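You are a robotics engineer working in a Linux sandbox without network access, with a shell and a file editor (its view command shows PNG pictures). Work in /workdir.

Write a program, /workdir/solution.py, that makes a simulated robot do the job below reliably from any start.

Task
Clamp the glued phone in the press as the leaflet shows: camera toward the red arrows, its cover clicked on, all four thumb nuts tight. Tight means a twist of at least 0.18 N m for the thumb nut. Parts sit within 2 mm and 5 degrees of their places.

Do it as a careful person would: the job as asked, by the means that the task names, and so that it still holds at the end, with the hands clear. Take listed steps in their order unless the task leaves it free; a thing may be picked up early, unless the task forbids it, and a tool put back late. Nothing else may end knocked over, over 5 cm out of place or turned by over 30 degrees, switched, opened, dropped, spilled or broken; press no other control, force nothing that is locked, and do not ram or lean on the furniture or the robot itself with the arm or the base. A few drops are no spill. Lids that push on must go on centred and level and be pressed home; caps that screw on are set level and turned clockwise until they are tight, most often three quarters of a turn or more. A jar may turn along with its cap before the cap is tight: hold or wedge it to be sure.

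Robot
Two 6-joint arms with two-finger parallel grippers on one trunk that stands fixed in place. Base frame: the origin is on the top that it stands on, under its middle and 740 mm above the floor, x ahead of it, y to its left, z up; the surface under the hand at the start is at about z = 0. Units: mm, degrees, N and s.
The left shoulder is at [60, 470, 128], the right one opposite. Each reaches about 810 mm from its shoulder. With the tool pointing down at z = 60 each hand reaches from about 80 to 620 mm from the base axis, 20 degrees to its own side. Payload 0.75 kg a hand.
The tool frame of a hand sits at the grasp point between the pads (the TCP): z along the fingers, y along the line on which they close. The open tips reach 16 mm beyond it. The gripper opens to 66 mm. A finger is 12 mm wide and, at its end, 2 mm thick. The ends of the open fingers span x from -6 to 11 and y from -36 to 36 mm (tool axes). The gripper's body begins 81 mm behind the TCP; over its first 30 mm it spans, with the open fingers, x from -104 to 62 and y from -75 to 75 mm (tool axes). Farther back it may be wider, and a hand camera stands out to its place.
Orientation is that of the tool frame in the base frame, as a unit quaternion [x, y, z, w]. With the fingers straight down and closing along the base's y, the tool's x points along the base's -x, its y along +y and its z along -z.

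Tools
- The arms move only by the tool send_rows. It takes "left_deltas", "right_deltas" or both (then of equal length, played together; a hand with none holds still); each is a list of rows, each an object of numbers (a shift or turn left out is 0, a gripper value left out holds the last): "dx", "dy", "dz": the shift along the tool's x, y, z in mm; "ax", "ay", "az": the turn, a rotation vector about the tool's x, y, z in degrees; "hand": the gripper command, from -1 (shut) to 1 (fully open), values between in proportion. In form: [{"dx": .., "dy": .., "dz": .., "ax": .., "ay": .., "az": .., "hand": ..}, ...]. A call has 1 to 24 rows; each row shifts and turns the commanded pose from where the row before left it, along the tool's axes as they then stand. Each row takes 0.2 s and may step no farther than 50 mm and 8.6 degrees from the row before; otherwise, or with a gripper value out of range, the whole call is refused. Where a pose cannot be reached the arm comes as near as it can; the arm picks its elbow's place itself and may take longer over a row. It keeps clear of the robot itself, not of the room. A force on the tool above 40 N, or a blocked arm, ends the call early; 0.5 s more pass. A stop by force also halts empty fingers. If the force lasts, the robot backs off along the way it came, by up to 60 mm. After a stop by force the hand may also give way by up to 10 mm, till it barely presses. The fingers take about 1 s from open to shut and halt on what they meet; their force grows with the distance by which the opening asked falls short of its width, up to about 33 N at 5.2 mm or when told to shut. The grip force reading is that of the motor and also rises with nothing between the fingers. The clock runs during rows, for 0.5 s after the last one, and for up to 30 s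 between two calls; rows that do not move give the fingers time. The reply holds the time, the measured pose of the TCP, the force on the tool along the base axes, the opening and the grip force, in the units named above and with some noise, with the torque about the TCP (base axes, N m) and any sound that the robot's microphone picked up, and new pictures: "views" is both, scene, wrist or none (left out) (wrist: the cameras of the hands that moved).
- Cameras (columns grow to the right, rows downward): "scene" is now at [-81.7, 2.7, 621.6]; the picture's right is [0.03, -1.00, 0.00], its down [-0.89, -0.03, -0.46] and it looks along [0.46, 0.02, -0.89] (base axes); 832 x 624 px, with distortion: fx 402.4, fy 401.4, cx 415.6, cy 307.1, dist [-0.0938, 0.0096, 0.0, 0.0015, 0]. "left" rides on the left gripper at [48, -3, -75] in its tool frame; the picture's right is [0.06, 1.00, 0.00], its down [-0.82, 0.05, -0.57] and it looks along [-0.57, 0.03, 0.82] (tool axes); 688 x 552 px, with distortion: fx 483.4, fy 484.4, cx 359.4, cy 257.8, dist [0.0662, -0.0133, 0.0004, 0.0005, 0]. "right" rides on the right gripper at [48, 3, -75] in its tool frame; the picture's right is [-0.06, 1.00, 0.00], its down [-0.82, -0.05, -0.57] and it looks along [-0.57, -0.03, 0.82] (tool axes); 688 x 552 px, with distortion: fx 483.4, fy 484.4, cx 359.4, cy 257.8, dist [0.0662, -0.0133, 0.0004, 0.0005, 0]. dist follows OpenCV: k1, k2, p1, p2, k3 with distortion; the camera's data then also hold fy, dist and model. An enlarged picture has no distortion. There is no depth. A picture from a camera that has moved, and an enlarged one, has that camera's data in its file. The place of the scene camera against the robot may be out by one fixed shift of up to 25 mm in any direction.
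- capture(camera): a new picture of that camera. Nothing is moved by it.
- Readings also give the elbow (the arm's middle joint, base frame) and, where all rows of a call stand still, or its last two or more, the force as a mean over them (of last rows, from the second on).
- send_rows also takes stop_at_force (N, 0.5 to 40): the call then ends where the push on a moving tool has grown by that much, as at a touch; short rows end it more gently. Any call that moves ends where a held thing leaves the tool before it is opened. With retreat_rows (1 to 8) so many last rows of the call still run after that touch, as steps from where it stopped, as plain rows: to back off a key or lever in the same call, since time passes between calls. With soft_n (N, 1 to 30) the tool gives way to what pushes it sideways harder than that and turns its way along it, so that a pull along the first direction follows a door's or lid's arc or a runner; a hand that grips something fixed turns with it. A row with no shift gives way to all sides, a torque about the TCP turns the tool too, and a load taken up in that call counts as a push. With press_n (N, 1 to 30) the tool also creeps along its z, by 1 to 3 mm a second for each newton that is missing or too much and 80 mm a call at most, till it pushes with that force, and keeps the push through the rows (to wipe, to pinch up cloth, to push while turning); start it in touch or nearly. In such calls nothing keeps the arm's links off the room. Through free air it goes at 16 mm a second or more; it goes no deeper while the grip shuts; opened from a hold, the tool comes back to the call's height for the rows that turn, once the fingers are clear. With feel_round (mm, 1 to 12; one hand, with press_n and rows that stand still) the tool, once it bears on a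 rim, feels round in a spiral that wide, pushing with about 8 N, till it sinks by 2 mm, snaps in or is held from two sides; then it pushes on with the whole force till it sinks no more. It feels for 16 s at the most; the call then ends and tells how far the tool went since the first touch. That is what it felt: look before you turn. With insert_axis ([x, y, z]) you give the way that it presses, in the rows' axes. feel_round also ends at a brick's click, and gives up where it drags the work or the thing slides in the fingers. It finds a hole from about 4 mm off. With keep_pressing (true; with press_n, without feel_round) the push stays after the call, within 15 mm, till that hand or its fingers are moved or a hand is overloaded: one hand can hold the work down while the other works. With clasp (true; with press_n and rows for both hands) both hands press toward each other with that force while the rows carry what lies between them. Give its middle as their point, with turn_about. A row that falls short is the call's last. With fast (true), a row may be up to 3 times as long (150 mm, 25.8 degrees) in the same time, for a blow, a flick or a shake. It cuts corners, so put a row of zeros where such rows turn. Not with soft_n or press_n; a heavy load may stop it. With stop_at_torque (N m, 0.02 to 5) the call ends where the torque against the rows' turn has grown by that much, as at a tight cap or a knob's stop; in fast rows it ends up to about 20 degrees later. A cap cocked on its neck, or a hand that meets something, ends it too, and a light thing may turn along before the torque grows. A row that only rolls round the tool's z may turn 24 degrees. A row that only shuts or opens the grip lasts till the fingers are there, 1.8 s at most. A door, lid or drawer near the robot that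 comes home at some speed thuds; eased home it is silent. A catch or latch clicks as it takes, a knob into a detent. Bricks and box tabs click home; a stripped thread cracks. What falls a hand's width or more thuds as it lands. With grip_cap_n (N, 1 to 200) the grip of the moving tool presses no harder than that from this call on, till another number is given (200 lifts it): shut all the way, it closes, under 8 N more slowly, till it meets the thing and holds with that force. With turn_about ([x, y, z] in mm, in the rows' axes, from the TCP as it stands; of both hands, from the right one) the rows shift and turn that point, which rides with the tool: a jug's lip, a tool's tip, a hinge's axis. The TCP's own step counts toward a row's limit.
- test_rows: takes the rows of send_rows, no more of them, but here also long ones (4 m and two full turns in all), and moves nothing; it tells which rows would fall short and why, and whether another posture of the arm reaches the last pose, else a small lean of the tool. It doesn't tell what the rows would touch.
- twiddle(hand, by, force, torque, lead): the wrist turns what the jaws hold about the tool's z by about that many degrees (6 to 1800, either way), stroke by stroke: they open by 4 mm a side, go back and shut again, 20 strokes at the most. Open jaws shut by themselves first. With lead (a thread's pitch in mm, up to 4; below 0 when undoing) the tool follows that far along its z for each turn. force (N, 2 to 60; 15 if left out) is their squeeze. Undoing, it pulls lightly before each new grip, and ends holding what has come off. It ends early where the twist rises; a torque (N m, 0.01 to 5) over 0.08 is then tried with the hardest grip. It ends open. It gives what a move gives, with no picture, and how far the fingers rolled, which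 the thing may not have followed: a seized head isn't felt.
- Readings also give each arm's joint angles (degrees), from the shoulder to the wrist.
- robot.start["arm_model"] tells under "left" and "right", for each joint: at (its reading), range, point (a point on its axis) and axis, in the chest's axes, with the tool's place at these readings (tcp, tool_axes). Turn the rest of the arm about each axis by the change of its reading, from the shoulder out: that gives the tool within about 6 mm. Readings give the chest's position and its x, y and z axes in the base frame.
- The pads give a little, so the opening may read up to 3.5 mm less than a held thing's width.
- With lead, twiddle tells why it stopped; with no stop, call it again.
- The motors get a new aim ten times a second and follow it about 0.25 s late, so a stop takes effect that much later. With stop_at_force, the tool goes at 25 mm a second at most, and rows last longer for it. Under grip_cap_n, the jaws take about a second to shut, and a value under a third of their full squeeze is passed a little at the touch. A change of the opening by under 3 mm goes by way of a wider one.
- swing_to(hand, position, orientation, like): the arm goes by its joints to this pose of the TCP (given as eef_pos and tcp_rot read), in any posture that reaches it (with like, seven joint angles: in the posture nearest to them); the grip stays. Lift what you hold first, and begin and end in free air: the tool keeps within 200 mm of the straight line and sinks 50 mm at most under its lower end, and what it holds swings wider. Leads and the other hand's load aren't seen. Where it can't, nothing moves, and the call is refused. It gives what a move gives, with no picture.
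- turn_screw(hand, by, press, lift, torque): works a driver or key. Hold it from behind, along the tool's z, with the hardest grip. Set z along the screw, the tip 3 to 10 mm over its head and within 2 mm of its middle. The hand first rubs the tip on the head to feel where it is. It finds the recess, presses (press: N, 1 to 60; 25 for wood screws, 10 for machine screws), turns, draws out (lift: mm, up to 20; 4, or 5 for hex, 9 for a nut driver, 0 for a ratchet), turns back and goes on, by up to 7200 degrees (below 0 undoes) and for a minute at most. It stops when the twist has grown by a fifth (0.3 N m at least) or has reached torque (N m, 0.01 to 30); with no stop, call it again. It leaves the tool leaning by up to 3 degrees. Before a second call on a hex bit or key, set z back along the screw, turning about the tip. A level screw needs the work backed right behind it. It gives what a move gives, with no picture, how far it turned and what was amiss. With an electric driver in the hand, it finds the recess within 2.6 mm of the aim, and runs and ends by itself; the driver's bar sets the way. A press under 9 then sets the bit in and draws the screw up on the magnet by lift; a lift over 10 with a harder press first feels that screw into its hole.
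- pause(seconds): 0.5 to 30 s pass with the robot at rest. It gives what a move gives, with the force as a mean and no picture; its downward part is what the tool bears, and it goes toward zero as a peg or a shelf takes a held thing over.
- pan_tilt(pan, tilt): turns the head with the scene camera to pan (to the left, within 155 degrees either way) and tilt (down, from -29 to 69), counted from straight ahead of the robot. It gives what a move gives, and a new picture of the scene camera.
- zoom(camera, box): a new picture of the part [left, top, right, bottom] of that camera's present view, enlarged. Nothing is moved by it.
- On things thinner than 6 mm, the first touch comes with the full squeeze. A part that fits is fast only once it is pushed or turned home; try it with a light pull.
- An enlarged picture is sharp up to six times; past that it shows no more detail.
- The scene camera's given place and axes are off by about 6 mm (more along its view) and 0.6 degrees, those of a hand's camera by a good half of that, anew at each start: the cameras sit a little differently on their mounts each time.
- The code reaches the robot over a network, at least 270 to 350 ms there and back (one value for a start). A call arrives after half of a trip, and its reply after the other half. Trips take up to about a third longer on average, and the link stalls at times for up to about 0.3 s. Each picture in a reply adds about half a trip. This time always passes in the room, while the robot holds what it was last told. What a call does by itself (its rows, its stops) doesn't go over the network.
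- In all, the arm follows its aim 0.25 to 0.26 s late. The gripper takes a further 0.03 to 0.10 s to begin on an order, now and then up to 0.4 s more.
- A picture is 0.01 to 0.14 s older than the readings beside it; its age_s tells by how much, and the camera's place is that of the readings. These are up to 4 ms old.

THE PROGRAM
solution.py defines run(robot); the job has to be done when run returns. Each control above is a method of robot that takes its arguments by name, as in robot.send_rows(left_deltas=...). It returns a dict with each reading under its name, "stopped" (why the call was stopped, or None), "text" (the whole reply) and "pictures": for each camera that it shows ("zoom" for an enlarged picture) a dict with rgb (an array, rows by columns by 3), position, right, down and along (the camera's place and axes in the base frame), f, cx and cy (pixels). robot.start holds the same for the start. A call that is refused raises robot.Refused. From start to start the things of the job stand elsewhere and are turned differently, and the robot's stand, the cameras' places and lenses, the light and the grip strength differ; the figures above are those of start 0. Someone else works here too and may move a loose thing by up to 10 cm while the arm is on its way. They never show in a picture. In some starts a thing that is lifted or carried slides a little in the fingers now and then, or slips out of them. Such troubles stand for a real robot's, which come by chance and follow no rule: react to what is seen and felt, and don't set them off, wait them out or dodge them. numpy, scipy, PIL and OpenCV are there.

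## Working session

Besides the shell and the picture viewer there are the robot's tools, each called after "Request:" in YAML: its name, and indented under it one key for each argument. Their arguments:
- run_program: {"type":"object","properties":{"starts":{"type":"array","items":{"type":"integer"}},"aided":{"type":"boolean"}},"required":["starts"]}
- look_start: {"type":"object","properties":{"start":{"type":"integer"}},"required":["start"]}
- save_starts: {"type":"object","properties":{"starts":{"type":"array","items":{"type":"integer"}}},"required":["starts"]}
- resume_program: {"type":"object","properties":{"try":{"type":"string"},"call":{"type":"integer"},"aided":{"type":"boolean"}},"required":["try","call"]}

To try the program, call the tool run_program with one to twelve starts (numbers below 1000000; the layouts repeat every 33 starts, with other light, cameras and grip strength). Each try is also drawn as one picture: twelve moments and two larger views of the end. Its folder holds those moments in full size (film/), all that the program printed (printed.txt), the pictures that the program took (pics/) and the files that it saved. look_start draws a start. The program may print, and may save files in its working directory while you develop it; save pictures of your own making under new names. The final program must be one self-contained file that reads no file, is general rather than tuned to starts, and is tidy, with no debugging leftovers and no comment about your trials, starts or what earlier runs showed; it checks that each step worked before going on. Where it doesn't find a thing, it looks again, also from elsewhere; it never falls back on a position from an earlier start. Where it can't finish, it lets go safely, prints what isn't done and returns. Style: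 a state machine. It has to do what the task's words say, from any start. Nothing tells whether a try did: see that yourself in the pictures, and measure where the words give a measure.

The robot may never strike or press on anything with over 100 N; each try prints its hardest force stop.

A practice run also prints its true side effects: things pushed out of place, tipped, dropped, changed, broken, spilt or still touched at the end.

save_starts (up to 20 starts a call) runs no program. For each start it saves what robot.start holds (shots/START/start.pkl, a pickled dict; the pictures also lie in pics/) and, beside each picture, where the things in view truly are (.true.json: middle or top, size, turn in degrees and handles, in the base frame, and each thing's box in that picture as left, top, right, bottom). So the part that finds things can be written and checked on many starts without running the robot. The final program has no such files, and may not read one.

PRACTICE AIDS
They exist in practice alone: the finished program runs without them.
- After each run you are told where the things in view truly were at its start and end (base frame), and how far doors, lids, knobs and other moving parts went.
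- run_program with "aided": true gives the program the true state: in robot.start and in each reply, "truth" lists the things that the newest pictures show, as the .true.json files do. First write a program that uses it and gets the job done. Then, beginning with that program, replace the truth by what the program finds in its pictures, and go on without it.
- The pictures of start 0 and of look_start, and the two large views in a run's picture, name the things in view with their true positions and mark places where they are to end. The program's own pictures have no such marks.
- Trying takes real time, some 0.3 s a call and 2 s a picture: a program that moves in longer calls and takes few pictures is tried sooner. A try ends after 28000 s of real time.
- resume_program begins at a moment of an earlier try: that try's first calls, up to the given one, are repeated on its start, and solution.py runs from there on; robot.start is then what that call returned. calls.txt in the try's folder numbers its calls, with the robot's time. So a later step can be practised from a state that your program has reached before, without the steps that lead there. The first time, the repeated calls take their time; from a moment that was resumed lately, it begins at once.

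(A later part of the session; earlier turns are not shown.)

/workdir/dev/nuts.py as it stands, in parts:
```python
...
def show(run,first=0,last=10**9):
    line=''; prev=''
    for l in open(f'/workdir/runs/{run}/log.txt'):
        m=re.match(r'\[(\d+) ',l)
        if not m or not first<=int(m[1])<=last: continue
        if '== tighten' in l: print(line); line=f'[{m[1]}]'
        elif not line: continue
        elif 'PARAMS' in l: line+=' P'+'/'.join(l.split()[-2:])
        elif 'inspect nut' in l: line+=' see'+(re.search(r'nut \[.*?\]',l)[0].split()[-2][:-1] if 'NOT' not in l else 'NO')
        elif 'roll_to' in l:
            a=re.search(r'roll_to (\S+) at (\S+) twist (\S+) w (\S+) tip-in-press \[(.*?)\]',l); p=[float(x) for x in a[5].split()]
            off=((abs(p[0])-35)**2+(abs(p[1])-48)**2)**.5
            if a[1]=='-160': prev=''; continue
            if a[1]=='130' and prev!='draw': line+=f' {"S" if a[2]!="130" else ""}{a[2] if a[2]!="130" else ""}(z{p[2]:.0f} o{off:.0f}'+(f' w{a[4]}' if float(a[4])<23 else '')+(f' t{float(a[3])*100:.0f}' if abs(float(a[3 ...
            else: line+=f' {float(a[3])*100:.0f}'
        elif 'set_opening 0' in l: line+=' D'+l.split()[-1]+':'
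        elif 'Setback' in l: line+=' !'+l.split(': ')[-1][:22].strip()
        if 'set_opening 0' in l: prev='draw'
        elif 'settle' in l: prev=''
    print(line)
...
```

Request:
run_program:
  starts: [34,35,39,40,42,44,48,52,54,56,59,60]
  aided: true

```text
start 34: the program ran to its end; ended at 2094 s after 907 calls; force stops 2, the hardest at 41 N; side effects: none; picture: runs/026_start34/film.png
truly, at the start (base frame, mm): green press pad middle [263.0, 167.0, 17.0], turned -90.0 degrees; glued phone middle [407.0, 167.0, 18.0], turned -90.0 degrees; orange press pad middle [394.0, 253.0, 11.0], turned 85.0 degrees; press bar middle [389.0, -161.0, 11.0], turned -90.0 degrees; press bar middle [452.0, -143.0, 11.0], turned 69.0 degrees; stop sleeve middle [440.0, 90.0, 18.0], turned 146.0 degrees; buffer ring middle [429.0, 53.0, 10.0], turned -114.0 degrees; stop sleeve middle [247.0, -86.0, 18.0], turned -175.0 degrees; buffer ring middle [156.0, 99.0, 4.0], turned 157.0 degrees; stop sleeve middle [341.0, -103.0, 18.0], turned -28.0 degrees; buffer ring middle [378.0, -255.0, 10.0], turned 14.0 degrees; stop sleeve middle [210.0, -100.0, 18.0], turned 54.0 degrees; buffer ring middle [101.0, -98.0, 4.0], turned 5.0 degrees; white phone cover middle [263.0, 270.0, 15.0], turned -90.0 degrees; thumb nut middle [431.0, 12.0, 13.0], turned 97.0 degrees; thumb nut middle [151.0, -64.0, 7.0], turned 53.0 degrees
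truly, at the end (base frame, mm): green press pad middle [309.0, 24.0, 19.0], turned -91.0 degrees; glued phone middle [309.0, 24.0, 26.0], turned -91.0 degrees; orange press pad middle [308.0, 25.0, 35.0], turned 89.0 degrees; press bar middle [273.0, 25.0, 46.0], turned -92.0 degrees; press bar middle [344.0, 24.0, 46.0], turned 88.0 degrees; stop sleeve middle [275.0, 74.0, 28.0], turned 151.0 degrees; buffer ring middle [345.0, 72.0, 55.0], turned -145.0 degrees; stop sleeve middle [344.0, 72.0, 28.0], turned 178.0 degrees; buffer ring middle [275.0, 73.0, 55.0], turned 173.0 degrees; stop sleeve middle [272.0, -23.0, 28.0], turned -10.0 degrees; buffer ring middle [272.0, -22.0, 55.0], turned 31.0 degrees; stop sleeve middle [343.0, -24.0, 28.0], turned 52.0 degrees; buffer ring middle [342.0, -24.0, 55.0], turned 5.0 degrees; white phone cover middle [309.0, 24.0, 30.0], turned -91.0 degrees; thumb nut middle [273.0, -22.0, 66.0], turned -148.0 degrees; thumb nut middle [345.0, 72.0, 66.0], turned 44.0 degrees
Setback in fetch: the nut does not lie as it was seen.
Setback in fetch: the nut does not lie as it was seen.
Setback in fetch: the nut does not lie as it was seen.
Setback in fetch: the nut does not lie as it was seen.
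Done: the phone is clamped and all four nuts are tight.

start 35: the program ran to its end; ended at 2003 s after 929 calls; force stops 2, the hardest at 40 N; side effects: none; picture: runs/026_start35/film.png
truly, at the start (base frame, mm): green press pad middle [263.0, 167.0, 17.0], turned -90.0 degrees; glued phone middle [407.0, 167.0, 18.0], turned -90.0 degrees; orange press pad middle [422.0, 264.0, 11.0], turned -54.0 degrees; press bar middle [389.0, -161.0, 11.0], turned -90.0 degrees; press bar middle [445.0, -161.0, 11.0], turned -90.0 degrees; stop sleeve middle [419.0, -45.0, 18.0], turned 0.0 degrees; buffer ring middle [213.0, -264.0, 10.0], turned -73.0 degrees; stop sleeve middle [412.0, -16.0, 18.0], turned -93.0 degrees; buffer ring middle [127.0, -258.0, 4.0], turned 76.0 degrees; stop sleeve middle [267.0, -174.0, 18.0], turned -136.0 degrees; buffer ring middle [109.0, -111.0, 4.0], turned 112.0 degrees; stop sleeve middle [194.0, -21.0, 18.0], turned -123.0 degrees; buffer ring middle [137.0, -207.0, 4.0], turned -80.0 degrees; white phone cover middle [263.0, 270.0, 15.0], turned -90.0 degrees; thumb nut middle [139.0, 175.0, 7.0], turned 87.0 degrees; thumb nut middle [351.0, -71.0, 13.0], turned -174.0 degrees
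truly, at the end (base frame, mm): green press pad middle [311.0, 23.0, 19.0], turned -91.0 degrees; glued phone middle [311.0, 23.0, 26.0], turned -91.0 degrees; orange press pad middle [310.0, 24.0, 35.0], turned -92.0 degrees; press bar middle [346.0, 23.0, 46.0], turned -92.0 degrees; press bar middle [275.0, 25.0, 46.0], turned -92.0 degrees; stop sleeve middle [344.0, -25.0, 28.0], turned 30.0 degrees; buffer ring middle [274.0, -23.0, 55.0], turned -140.0 degrees; stop sleeve middle [276.0, 73.0, 28.0], turned 66.0 degrees; buffer ring middle [344.0, -25.0, 55.0], turned -176.0 degrees; stop sleeve middle [274.0, -23.0, 28.0], turned -140.0 degrees; buffer ring middle [276.0, 72.0, 55.0], turned 140.0 degrees; stop sleeve middle [347.0, 71.0, 28.0], turned -134.0 degrees; buffer ring middle [347.0, 70.0, 55.0], turned -68.0 degrees; white phone cover middle [311.0, 23.0, 30.0], turned -92.0 degrees; thumb nut middle [347.0, 71.0, 66.0], turned -81.0 degrees; thumb nut middle [274.0, -23.0, 66.0], turned 130.0 degrees
Setback in fetch: the fingers did not close on the ring.
Done: the phone is clamped and all four nuts are tight.

start 39: the program ran to its end; ended at 1818 s after 854 calls; force stops 0; side effects: none; picture: runs/026_start39/film.png
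truly, at the start (base frame, mm): green press pad middle [263.0, 217.0, 17.0], turned -90.0 degrees; glued phone middle [407.0, 217.0, 18.0], turned -90.0 degrees; orange press pad middle [433.0, 360.0, 11.0], turned -83.0 degrees; press bar middle [389.0, -111.0, 11.0], turned -90.0 degrees; press bar middle [445.0, -111.0, 11.0], turned -90.0 degrees; stop sleeve middle [157.0, -116.0, 12.0], turned 4.0 degrees; buffer ring middle [426.0, 32.0, 10.0], turned 41.0 degrees; stop sleeve middle [303.0, -116.0, 18.0], turned 109.0 degrees; buffer ring middle [177.0, -58.0, 4.0], turned -134.0 degrees; stop sleeve middle [464.0, 59.0, 18.0], turned -21.0 degrees; buffer ring middle [117.0, -80.0, 4.0], turned 81.0 degrees; stop sleeve middle [53.0, -215.0, 12.0], turned 175.0 degrees; buffer ring middle [380.0, -201.0, 10.0], turned 123.0 degrees; white phone cover middle [263.0, 320.0, 15.0], turned -90.0 degrees; thumb nut middle [112.0, 157.0, 7.0], turned -127.0 degrees; thumb nut middle [72.0, -99.0, 7.0], turned -26.0 degrees
truly, at the end (base frame, mm): green press pad middle [310.0, 76.0, 19.0], turned -91.0 degrees; glued phone middle [310.0, 76.0, 26.0], turned -91.0 degrees; orange press pad middle [309.0, 76.0, 35.0], turned -91.0 degrees; press bar middle [345.0, 75.0, 46.0], turned -91.0 degrees; press bar middle [275.0, 76.0, 46.0], turned -91.0 degrees; stop sleeve middle [346.0, 123.0, 28.0], turned -4.0 degrees; buffer ring middle [276.0, 124.0, 55.0], turned 29.0 degrees; stop sleeve middle [345.0, 27.0, 28.0], turned 127.0 degrees; buffer ring middle [346.0, 123.0, 55.0], turned 147.0 degrees; stop sleeve middle [276.0, 124.0, 28.0], turned -39.0 degrees; buffer ring middle [344.0, 28.0, 55.0], turned 110.0 degrees; stop sleeve middle [274.0, 29.0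, 28.0], turned -111.0 degrees; buffer ring middle [274.0, 29.0, 55.0], turned 138.0 degrees; white phone cover middle [310.0, 76.0, 30.0], turned -91.0 degrees; thumb nut middle [276.0, 124.0, 66.0], turned 166.0 degrees; thumb nut middle [344.0, 27.0, 66.0], turned -60.0 degrees
Setback in insert: the left arm stopped: stopped in row 10 (left hand): the held thing left the tool; the commanded pose is now the measured one.
Setback in insert: the left arm stopped: stopped in row 8 (left hand): the held thing left the tool; the commanded pose is now the measured one.
Setback in fetch: the nut does not lie as it was seen.
Done: the phone is clamped and all four nuts are tight.

start 40: the program ran to its end; ended at 1647 s after 778 calls; force stops 2, the hardest at 40 N; side effects: none; picture: runs/026_start40/film.png
truly, at the start (base frame, mm): green press pad middle [263.0, 167.0, 17.0], turned -90.0 degrees; glued phone middle [407.0, 167.0, 18.0], turned -90.0 degrees; orange press pad middle [492.0, 311.0, 10.0], turned -105.0 degrees; press bar middle [389.0, -161.0, 11.0], turned -90.0 degrees; press bar middle [445.0, -161.0, 11.0], turned -90.0 degrees; stop sleeve middle [144.0, -106.0, 12.0], turned -58.0 degrees; buffer ring middle [466.0, -45.0, 10.0], turned -25.0 degrees; stop sleeve middle [212.0, -241.0, 18.0], turned 79.0 degrees; buffer ring middle [449.0, 32.0, 10.0], turned 58.0 degrees; stop sleeve middle [445.0, -254.0, 18.0], turned -174.0 degrees; buffer ring middle [89.0, -180.0, 4.0], turned -106.0 degrees; stop sleeve middle [181.0, -180.0, 12.0], turned -170.0 degrees; buffer ring middle [238.0, -134.0, 10.0], turned -38.0 degrees; white phone cover middle [263.0, 270.0, 15.0], turned -90.0 degrees; thumb nut middle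 [281.0, -70.0, 13.0], turned -89.0 degrees; thumb nut middle [151.0, 52.0, 7.0], turned 42.0 degrees
truly, at the end (base frame, mm): green press pad middle [309.0, 23.0, 19.0], turned -91.0 degrees; glued phone middle [310.0, 22.0, 26.0], turned -91.0 degrees; orange press pad middle [310.0, 23.0, 35.0], turned -91.0 degrees; press bar middle [344.0, 22.0, 46.0], turned -92.0 degrees; press bar middle [274.0, 24.0, 46.0], turned -92.0 degrees; stop sleeve middle [276.0, 71.0, 28.0], turned -38.0 degrees; buffer ring middle [345.0, 69.0, 55.0], turned 7.0 degrees; stop sleeve middle [343.0, -27.0, 28.0], turned 97.0 degrees; buffer ring middle [275.0, 71.0, 55.0], turned 48.0 degrees; stop sleeve middle [273.0, -25.0, 28.0], turned -143.0 degrees; buffer ring middle [273.0, -24.0, 55.0], turned -124.0 degrees; stop sleeve middle [345.0, 69.0, 28.0], turned 21.0 degrees; buffer ring middle [343.0, -26.0, 55.0], turned 19.0 degrees; white phone cover middle [310.0, 22.0, 30.0], turned -91.0 degrees; thumb nut middle [345.0, 70.0, 66.0], turned -139.0 degrees; thumb nut middle [275.0, 71.0, 66.0], turned 27.0 degrees
Setback in fetch: the sleeve does not lie as it was seen.
Done: the phone is clamped and all four nuts are tight.

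start 42: the program ran to its end; ended at 1640 s after 778 calls; force stops 2, the hardest at 40 N; side effects: none; picture: runs/026_start42/film.png
truly, at the start (base frame, mm): green press pad middle [263.0, 167.0, 17.0], turned -90.0 degrees; glued phone middle [407.0, 167.0, 18.0], turned -90.0 degrees; orange press pad middle [436.0, 303.0, 11.0], turned -101.0 degrees; press bar middle [399.0, -180.0, 11.0], turned -95.0 degrees; press bar middle [445.0, -161.0, 11.0], turned -90.0 degrees; stop sleeve middle [268.0, -118.0, 18.0], turned -148.0 degrees; buffer ring middle [94.0, -141.0, 4.0], turned 25.0 degrees; stop sleeve middle [124.0, -19.0, 12.0], turned -97.0 degrees; buffer ring middle [73.0, -194.0, 4.0], turned -95.0 degrees; stop sleeve middle [180.0, 87.0, 12.0], turned 72.0 degrees; buffer ring middle [118.0, -293.0, 4.0], turned -125.0 degrees; stop sleeve middle [157.0, -40.0, 12.0], turned 152.0 degrees; buffer ring middle [333.0, -140.0, 10.0], turned 141.0 degrees; white phone cover middle [263.0, 270.0, 15.0], turned -90.0 degrees; thumb nut middle [418.0, 46.0, 13.0], turned -171.0 degrees; thumb nut middle [429.0, -48.0, 13.0], turned -112.0 degrees
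truly, at the end (base frame, mm): green press pad middle [308.0, 24.0, 19.0], turned -91.0 degrees; glued phone middle [309.0, 25.0, 26.0], turned -91.0 degrees; orange press pad middle [308.0, 25.0, 35.0], turned -92.0 degrees; press bar middle [273.0, 25.0, 46.0], turned -91.0 degrees; press bar middle [344.0, 25.0, 46.0], turned -91.0 degrees; stop sleeve middle [343.0, -24.0, 28.0], turned -128.0 degrees; buffer ring middle [275.0, 73.0, 55.0], turned -148.0 degrees; stop sleeve middle [344.0, 72.0, 28.0], turned -87.0 degrees; buffer ring middle [342.0, -24.0, 55.0], turned -108.0 degrees; stop sleeve middle [274.0, 74.0, 28.0], turned 100.0 degrees; buffer ring middle [272.0, -23.0, 55.0], turned 115.0 degrees; stop sleeve middle [273.0, -23.0, 28.0], turned 130.0 degrees; buffer ring middle [344.0, 72.0, 55.0], turned 123.0 degrees; white phone cover middle [309.0, 25.0, 30.0], turned -90.0 degrees; thumb nut middle [274.0, 73.0, 66.0], turned 151.0 degrees; thumb nut middle [344.0, 72.0, 66.0], turned -73.0 degrees
Done: the phone is clamped and all four nuts are tight.

start 44: the program ran to its end; ended at 1686 s after 811 calls; force stops 2, the hardest at 40 N; side effects: none; picture: runs/026_start44/film.png
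truly, at the start (base frame, mm): green press pad middle [263.0, 167.0, 17.0], turned -90.0 degrees; glued phone middle [407.0, 167.0, 18.0], turned -90.0 degrees; orange press pad middle [372.0, 279.0, 11.0], turned -11.0 degrees; press bar middle [389.0, -161.0, 11.0], turned -90.0 degrees; press bar middle [445.0, -161.0, 11.0], turned -90.0 degrees; stop sleeve middle [227.0, -161.0, 18.0], turned -87.0 degrees; buffer ring middle [180.0, -155.0, 4.0], turned 171.0 degrees; stop sleeve middle [289.0, 117.0, 18.0], turned -90.0 degrees; buffer ring middle [92.0, -85.0, 4.0], turned -177.0 degrees; stop sleeve middle [194.0, 9.0, 18.0], turned -9.0 degrees; buffer ring middle [437.0, -322.0, 4.0], turned -165.0 degrees; stop sleeve middle [217.0, -121.0, 18.0], turned -44.0 degrees; buffer ring middle [129.0, -57.0, 4.0], turned -107.0 degrees; white phone cover middle [263.0, 270.0, 15.0], turned -90.0 degrees; thumb nut middle [443.0, -17.0, 13.0], turned 155.0 degrees; thumb nut middle [286.0, -89.0, 13.0], turned 87.0 degrees
truly, at the end (base frame, mm): green press pad middle [311.0, 23.0, 19.0], turned -91.0 degrees; glued phone middle [311.0, 23.0, 26.0], turned -91.0 degrees; orange press pad middle [311.0, 24.0, 35.0], turned 89.0 degrees; press bar middle [346.0, 22.0, 46.0], turned -91.0 degrees; press bar middle [275.0, 23.0, 46.0], turned -91.0 degrees; stop sleeve middle [275.0, -25.0, 28.0], turned -101.0 degrees; buffer ring middle [345.0, -25.0, 55.0], turned -100.0 degrees; stop sleeve middle [276.0, 71.0, 28.0], turned -87.0 degrees; buffer ring middle [346.0, 71.0, 55.0], turned -137.0 degrees; stop sleeve middle [346.0, 71.0, 28.0], turned -9.0 degrees; buffer ring middle [274.0, -24.0, 55.0], turned -131.0 degrees; stop sleeve middle [345.0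, -26.0, 28.0], turned -40.0 degrees; buffer ring middle [276.0, 71.0, 55.0], turned -99.0 degrees; white phone cover middle [311.0, 23.0, 30.0], turned -91.0 degrees; thumb nut middle [346.0, 71.0, 66.0], turned 160.0 degrees; thumb nut middle [345.0, -25.0, 66.0], turned 73.0 degrees
Done: the phone is clamped and all four nuts are tight.

start 48: the program ran to its end; ended at 1571 s after 748 calls; force stops 2, the hardest at 40 N; side effects: none; picture: runs/026_start48/film.png
truly, at the start (base frame, mm): green press pad middle [263.0, 167.0, 17.0], turned -90.0 degrees; glued phone middle [407.0, 167.0, 18.0], turned -90.0 degrees; orange press pad middle [463.0, 335.0, 10.0], turned -98.0 degrees; press bar middle [389.0, -161.0, 11.0], turned -90.0 degrees; press bar middle [445.0, -161.0, 11.0], turned -90.0 degrees; stop sleeve middle [260.0, -96.0, 18.0], turned 147.0 degrees; buffer ring middle [162.0, -29.0, 4.0], turned 53.0 degrees; stop sleeve middle [260.0, -204.0, 18.0], turned -161.0 degrees; buffer ring middle [224.0, -170.0, 10.0], turned -155.0 degrees; stop sleeve middle [170.0, -103.0, 7.0], turned 91.0 degrees; buffer ring middle [414.0, 26.0, 10.0], turned -93.0 degrees; stop sleeve middle [104.0, -176.0, 12.0], turned 51.0 degrees; buffer ring middle [151.0, -177.0, 4.0], turned -55.0 degrees; white phone cover middle [263.0, 270.0, 15.0], turned -90.0 degrees; thumb nut middle [116.0, -27.0, 7.0], turned -58.0 degrees; thumb nut middle [337.0, -259.0, 13.0], turned 66.0 degrees
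truly, at the end (base frame, mm): green press pad middle [310.0, 26.0, 19.0], turned -90.0 degrees; glued phone middle [310.0, 25.0, 26.0], turned -90.0 degrees; orange press pad middle [309.0, 26.0, 35.0], turned -90.0 degrees; press bar middle [274.0, 25.0, 46.0], turned -91.0 degrees; press bar middle [345.0, 25.0, 46.0], turned -91.0 degrees; stop sleeve middle [275.0, 74.0, 28.0], turned -21.0 degrees; buffer ring middle [346.0, 73.0, 55.0], turned 21.0 degrees; stop sleeve middle [274.0, -22.0, 28.0], turned -156.0 degrees; buffer ring middle [345.0, -23.0, 55.0], turned -173.0 degrees; stop sleeve middle [345.0, 73.0, 28.0], turned -35.0 degrees; buffer ring middle [275.0, 73.0, 55.0], turned -144.0 degrees; stop sleeve middle [344.0, -23.0, 28.0], turned 51.0 degrees; buffer ring middle [274.0, -22.0, 55.0], turned -73.0 degrees; white phone cover middle [310.0, 25.0, 30.0], turned -91.0 degrees; thumb nut middle [275.0, 74.0, 66.0], turned -75.0 degrees; thumb nut middle [344.0, -23.0, 66.0], turned 76.0 degrees
Setback in set_down: the right arm stopped: stopped in row 8 (right hand): the held thing left the tool; the commanded pose is now the measured one.
Done: the phone is clamped and all four nuts are tight.

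start 52: the program ran to its end; ended at 3416 s after 1408 calls; force stops 0; side effects: none; picture: runs/026_start52/film.png
truly, at the start (base frame, mm): green press pad middle [263.0, 167.0, 17.0], turned -90.0 degrees; glued phone middle [407.0, 167.0, 18.0], turned -90.0 degrees; orange press pad middle [123.0, 149.0, 5.0], turned -24.0 degrees; press bar middle [389.0, -161.0, 11.0], turned -90.0 degrees; press bar middle [475.0, -256.0, 11.0], turned 157.0 degrees; stop sleeve middle [131.0, -37.0, 12.0], turned -164.0 degrees; buffer ring middle [217.0, -150.0, 10.0], turned 31.0 degrees; stop sleeve middle [119.0, -157.0, 12.0], turned -127.0 degrees; buffer ring middle [453.0, -47.0, 10.0], turned -178.0 degrees; stop sleeve middle [468.0, -171.0, 18.0], turned -110.0 degrees; buffer ring middle [133.0, -238.0, 4.0], turned 1.0 degrees; stop sleeve middle [165.0, -56.0, 12.0], turned 93.0 degrees; buffer ring middle [204.0, -45.0, 10.0], turned 12.0 degrees; white phone cover middle [263.0, 270.0, 15.0], turned -90.0 degrees; thumb nut middle [273.0, -118.0, 13.0], turned -96.0 degrees; thumb nut middle [457.0, 71.0, 13.0], turned 53.0 degrees
truly, at the end (base frame, mm): green press pad middle [310.0, 25.0, 19.0], turned -90.0 degrees; glued phone middle [310.0, 25.0, 26.0], turned -90.0 degrees; orange press pad middle [310.0, 26.0, 35.0], turned 90.0 degrees; press bar middle [345.0, 25.0, 46.0], turned -90.0 degrees; press bar middle [274.0, 25.0, 46.0], turned -90.0 degrees; stop sleeve middle [275.0, 73.0, 28.0], turned -128.0 degrees; buffer ring middle [345.0, -23.0, 55.0], turned 50.0 degrees; stop sleeve middle [345.0, -23.0, 28.0], turned -129.0 degrees; buffer ring middle [345.0, 73.0, 55.0], turned -142.0 degrees; stop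 sleeve middle [275.0, -23.0, 28.0], turned -14.0 degrees; buffer ring middle [275.0, -23.0, 55.0], turned -85.0 degrees; stop sleeve middle [345.0, 74.0, 28.0], turned 82.0 degrees; buffer ring middle [275.0, 73.0, 55.0], turned 21.0 degrees; white phone cover middle [310.0, 25.0, 30.0], turned -90.0 degrees; thumb nut middle [345.0, 73.0, 72.0], turned -98.0 degrees; thumb nut middle [275.0, 73.0, 72.0], turned 36.0 degrees
Setback in search: no nut that can be taken is to be seen.
Setback in search: no nut that can be taken is to be seen.
Setback in search: no nut that can be taken is to be seen.
Setback in search: no nut that can be taken is to be seen.
Setback in search: no nut that can be taken is to be seen.
Setback in search: no nut that can be taken is to be seen.
Setback in search: no nut that can be taken is to be seen.
Setback in search: no nut that can be taken is to be seen.
Setback in search: no nut that can be taken is to be seen.
Setback in search: no nut that can be taken is to be seen.
Setback in search: no nut that can be taken is to be seen.
Setback in search: no nut that can be taken is to be seen.
Setback in search: no nut that can be taken is to be seen.
Setback in search: no nut that can be taken is to be seen.
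Setback in search: no nut that can be taken is to be seen.
Not done: nut not in place, nut not tight, nut not tight, nut not tight, nut not tight.

start 54: the program ran to its end; ended at 1663 s after 786 calls; force stops 0; side effects: none; picture: runs/026_start54/film.png
truly, at the start (base frame, mm): green press pad middle [263.0, 217.0, 17.0], turned -90.0 degrees; glued phone middle [407.0, 217.0, 18.0], turned -90.0 degrees; orange press pad middle [408.0, 345.0, 11.0], turned 7.0 degrees; press bar middle [386.0, -155.0, 11.0], turned 94.0 degrees; press bar middle [389.0, -21.0, 11.0], turned 3.0 degrees; stop sleeve middle [377.0, -63.0, 18.0], turned -15.0 degrees; buffer ring middle [235.0, -180.0, 10.0], turned -123.0 degrees; stop sleeve middle [153.0, 10.0, 12.0], turned 85.0 degrees; buffer ring middle [151.0, 212.0, 4.0], turned -111.0 degrees; stop sleeve middle [346.0, -190.0, 18.0], turned 130.0 degrees; buffer ring middle [219.0, -98.0, 10.0], turned 91.0 degrees; stop sleeve middle [195.0, -326.0, 12.0], turned -30.0 degrees; buffer ring middle [186.0, 105.0, 8.0], turned -8.0 degrees; white phone cover middle [263.0, 320.0, 15.0], turned -90.0 degrees; thumb nut middle [120.0, -164.0, 7.0], turned 31.0 degrees; thumb nut middle [430.0, -76.0, 13.0], turned -1.0 degrees
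truly, at the end (base frame, mm): green press pad middle [310.0, 77.0, 19.0], turned -91.0 degrees; glued phone middle [311.0, 76.0, 26.0], turned -91.0 degrees; orange press pad middle [310.0, 77.0, 35.0], turned 89.0 degrees; press bar middle [275.0, 77.0, 46.0], turned 89.0 degrees; press bar middle [345.0, 76.0, 46.0], turned 89.0 degrees; stop sleeve middle [347.0, 124.0, 28.0], turned -3.0 degrees; buffer ring middle [274.0, 30.0, 55.0], turned -88.0 degrees; stop sleeve middle [276.0, 125.0, 28.0], turned 90.0 degrees; buffer ring middle [276.0, 125.0, 55.0], turned -95.0 degrees; stop sleeve middle [345.0, 28.0, 28.0], turned 141.0 degrees; buffer ring middle [345.0, 29.0, 55.0], turned 96.0 degrees; stop sleeve middle [274.0, 29.0, 28.0], turned -69.0 degrees; buffer ring middle [346.0, 125.0, 55.0], turned 83.0 degrees; white phone cover middle [311.0, 76.0, 30.0], turned -91.0 degrees; thumb nut middle [274.0, 29.0, 66.0], turned -8.0 degrees; thumb nut middle [344.0, 28.0, 66.0], turned 6.0 degrees
Done: the phone is clamped and all four nuts are tight.

start 56: the program ran to its end; ended at 2024 s after 962 calls; force stops 2, the hardest at 40 N; side effects: none; picture: runs/026_start56/film.png
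truly, at the start (base frame, mm): green press pad middle [263.0, 167.0, 17.0], turned -90.0 degrees; glued phone middle [407.0, 167.0, 18.0], turned -90.0 degrees; orange press pad middle [419.0, 339.0, 9.0], turned 92.0 degrees; press bar middle [389.0, -161.0, 11.0], turned -90.0 degrees; press bar middle [516.0, -220.0, 9.0], turned 174.0 degrees; stop sleeve middle [106.0, -53.0, 12.0], turned 6.0 degrees; buffer ring middle [446.0, 43.0, 10.0], turned 110.0 degrees; stop sleeve middle [380.0, 115.0, 18.0], turned -108.0 degrees; buffer ring middle [236.0, -123.0, 10.0], turned 24.0 degrees; stop sleeve middle [417.0, -50.0, 18.0], turned -40.0 degrees; buffer ring middle [367.0, -255.0, 10.0], turned -31.0 degrees; stop sleeve middle [292.0, -252.0, 18.0], turned 129.0 degrees; buffer ring middle [115.0, -113.0, 4.0], turned -27.0 degrees; white phone cover middle [263.0, 270.0, 15.0], turned -90.0 degrees; thumb nut middle [142.0, 127.0, 7.0], turned 100.0 degrees; thumb nut middle [432.0, 84.0, 13.0], turned 170.0 degrees
truly, at the end (base frame, mm): green press pad middle [310.0, 25.0, 19.0], turned -91.0 degrees; glued phone middle [310.0, 25.0, 26.0], turned -91.0 degrees; orange press pad middle [311.0, 25.0, 35.0], turned 89.0 degrees; press bar middle [345.0, 25.0, 46.0], turned -91.0 degrees; press bar middle [275.0, 26.0, 46.0], turned -91.0 degrees; stop sleeve middle [344.0, -23.0, 28.0], turned 9.0 degrees; buffer ring middle [276.0, 74.0, 55.0], turned 96.0 degrees; stop sleeve middle [276.0, 74.0, 28.0], turned -129.0 degrees; buffer ring middle [344.0, -23.0, 55.0], turned 64.0 degrees; stop sleeve middle [346.0, 73.0, 28.0], turned -7.0 degrees; buffer ring middle [274.0, -22.0, 55.0], turned -8.0 degrees; stop sleeve middle [274.0, -22.0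, 28.0], turned 148.0 degrees; buffer ring middle [346.0, 73.0, 55.0], turned -39.0 degrees; white phone cover middle [310.0, 25.0, 30.0], turned -91.0 degrees; thumb nut middle [276.0, 74.0, 66.0], turned 117.0 degrees; thumb nut middle [274.0, -22.0, 66.0], turned 128.0 degrees
Done: the phone is clamped and all four nuts are tight.

start 59: the program ran to its end; ended at 1791 s after 838 calls; force stops 2, the hardest at 40 N; side effects: none; picture: runs/026_start59/film.png
truly, at the start (base frame, mm): green press pad middle [263.0, 167.0, 17.0], turned -90.0 degrees; glued phone middle [407.0, 167.0, 18.0], turned -90.0 degrees; orange press pad middle [407.0, 270.0, 11.0], turned -90.0 degrees; press bar middle [389.0, -161.0, 11.0], turned -90.0 degrees; press bar middle [462.0, -121.0, 11.0], turned -96.0 degrees; stop sleeve middle [197.0, -17.0, 18.0], turned 28.0 degrees; buffer ring middle [466.0, 20.0, 10.0], turned -169.0 degrees; stop sleeve middle [119.0, -145.0, 12.0], turned 46.0 degrees; buffer ring middle [156.0, -89.0, 4.0], turned -103.0 degrees; stop sleeve middle [286.0, -214.0, 18.0], turned 38.0 degrees; buffer ring middle [431.0, -245.0, 10.0], turned -91.0 degrees; stop sleeve middle [474.0, -212.0, 18.0], turned -135.0 degrees; buffer ring middle [353.0, -111.0, 10.0], turned 56.0 degrees; white phone cover middle [263.0, 270.0, 15.0], turned -90.0 degrees; thumb nut middle [98.0, 69.0, 7.0], turned -160.0 degrees; thumb nut middle [426.0, 70.0, 13.0], turned -172.0 degrees
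truly, at the end (base frame, mm): green press pad middle [310.0, 25.0, 19.0], turned -91.0 degrees; glued phone middle [310.0, 25.0, 26.0], turned -91.0 degrees; orange press pad middle [310.0, 26.0, 35.0], turned -91.0 degrees; press bar middle [275.0, 26.0, 46.0], turned -91.0 degrees; press bar middle [345.0, 24.0, 46.0], turned -92.0 degrees; stop sleeve middle [276.0, 75.0, 28.0], turned 52.0 degrees; buffer ring middle [276.0, 74.0, 55.0], turned -85.0 degrees; stop sleeve middle [346.0, 73.0, 28.0], turned 57.0 degrees; buffer ring middle [346.0, 73.0, 55.0], turned -85.0 degrees; stop sleeve middle [274.0, -22.0, 28.0], turned 45.0 degrees; buffer ring middle [274.0, -22.0, 55.0], turned -40.0 degrees; stop sleeve middle [344.0, -23.0, 28.0], turned -133.0 degrees; buffer ring middle [344.0, -23.0, 55.0], turned 84.0 degrees; white phone cover middle [310.0, 25.0, 30.0], turned -91.0 degrees; thumb nut middle [346.0, 73.0, 66.0], turned 168.0 degrees; thumb nut middle [276.0, 74.0, 66.0], turned 151.0 degrees
Done: the phone is clamped and all four nuts are tight.

start 60: the program ran to its end; ended at 1806 s after 843 calls; force stops 2, the hardest at 40 N; side effects: none; picture: runs/026_start60/film.png
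truly, at the start (base frame, mm): green press pad middle [263.0, 167.0, 17.0], turned -90.0 degrees; glued phone middle [407.0, 167.0, 18.0], turned -90.0 degrees; orange press pad middle [499.0, 306.0, 9.0], turned -97.0 degrees; press bar middle [64.0, -152.0, 5.0], turned 112.0 degrees; press bar middle [487.0, -232.0, 10.0], turned -168.0 degrees; stop sleeve middle [136.0, -77.0, 12.0], turned 35.0 degrees; buffer ring middle [465.0, -170.0, 10.0], turned -76.0 degrees; stop sleeve middle [153.0, 37.0, 12.0], turned -82.0 degrees; buffer ring middle [421.0, 81.0, 10.0], turned -87.0 degrees; stop sleeve middle [177.0, -355.0, 12.0], turned 19.0 degrees; buffer ring middle [229.0, -309.0, 4.0], turned 101.0 degrees; stop sleeve middle [337.0, -187.0, 18.0], turned -129.0 degrees; buffer ring middle [391.0, -115.0, 10.0], turned 127.0 degrees; white phone cover middle [263.0, 270.0, 15.0], turned -90.0 degrees; thumb nut middle [144.0, 107.0, 7.0], turned 115.0 degrees; thumb nut middle [360.0, -260.0, 13.0], turned 87.0 degrees
truly, at the end (base frame, mm): green press pad middle [310.0, 25.0, 19.0], turned -91.0 degrees; glued phone middle [310.0, 25.0, 26.0], turned -91.0 degrees; orange press pad middle [310.0, 25.0, 35.0], turned -91.0 degrees; press bar middle [274.0, 25.0, 46.0], turned 89.0 degrees; press bar middle [345.0, 25.0, 46.0], turned -92.0 degrees; stop sleeve middle [346.0, 72.0, 28.0], turned -35.0 degrees; buffer ring middle [344.0, -24.0, 55.0], turned -88.0 degrees; stop sleeve middle [276.0, 73.0, 28.0], turned -80.0 degrees; buffer ring middle [275.0, 73.0, 55.0], turned -105.0 degrees; stop sleeve middle [274.0, -23.0, 28.0], turned -90.0 degrees; buffer ring middle [274.0, -24.0, 55.0], turned 6.0 degrees; stop sleeve middle [344.0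, -24.0, 28.0], turned -94.0 degrees; buffer ring middle [346.0, 72.0, 55.0], turned 138.0 degrees; white phone cover middle [310.0, 25.0, 30.0], turned -91.0 degrees; thumb nut middle [276.0, 73.0, 66.0], turned 111.0 degrees; thumb nut middle [274.0, -23.0, 66.0], turned 97.0 degrees
Done: the phone is clamped and all four nuts are tight.
```

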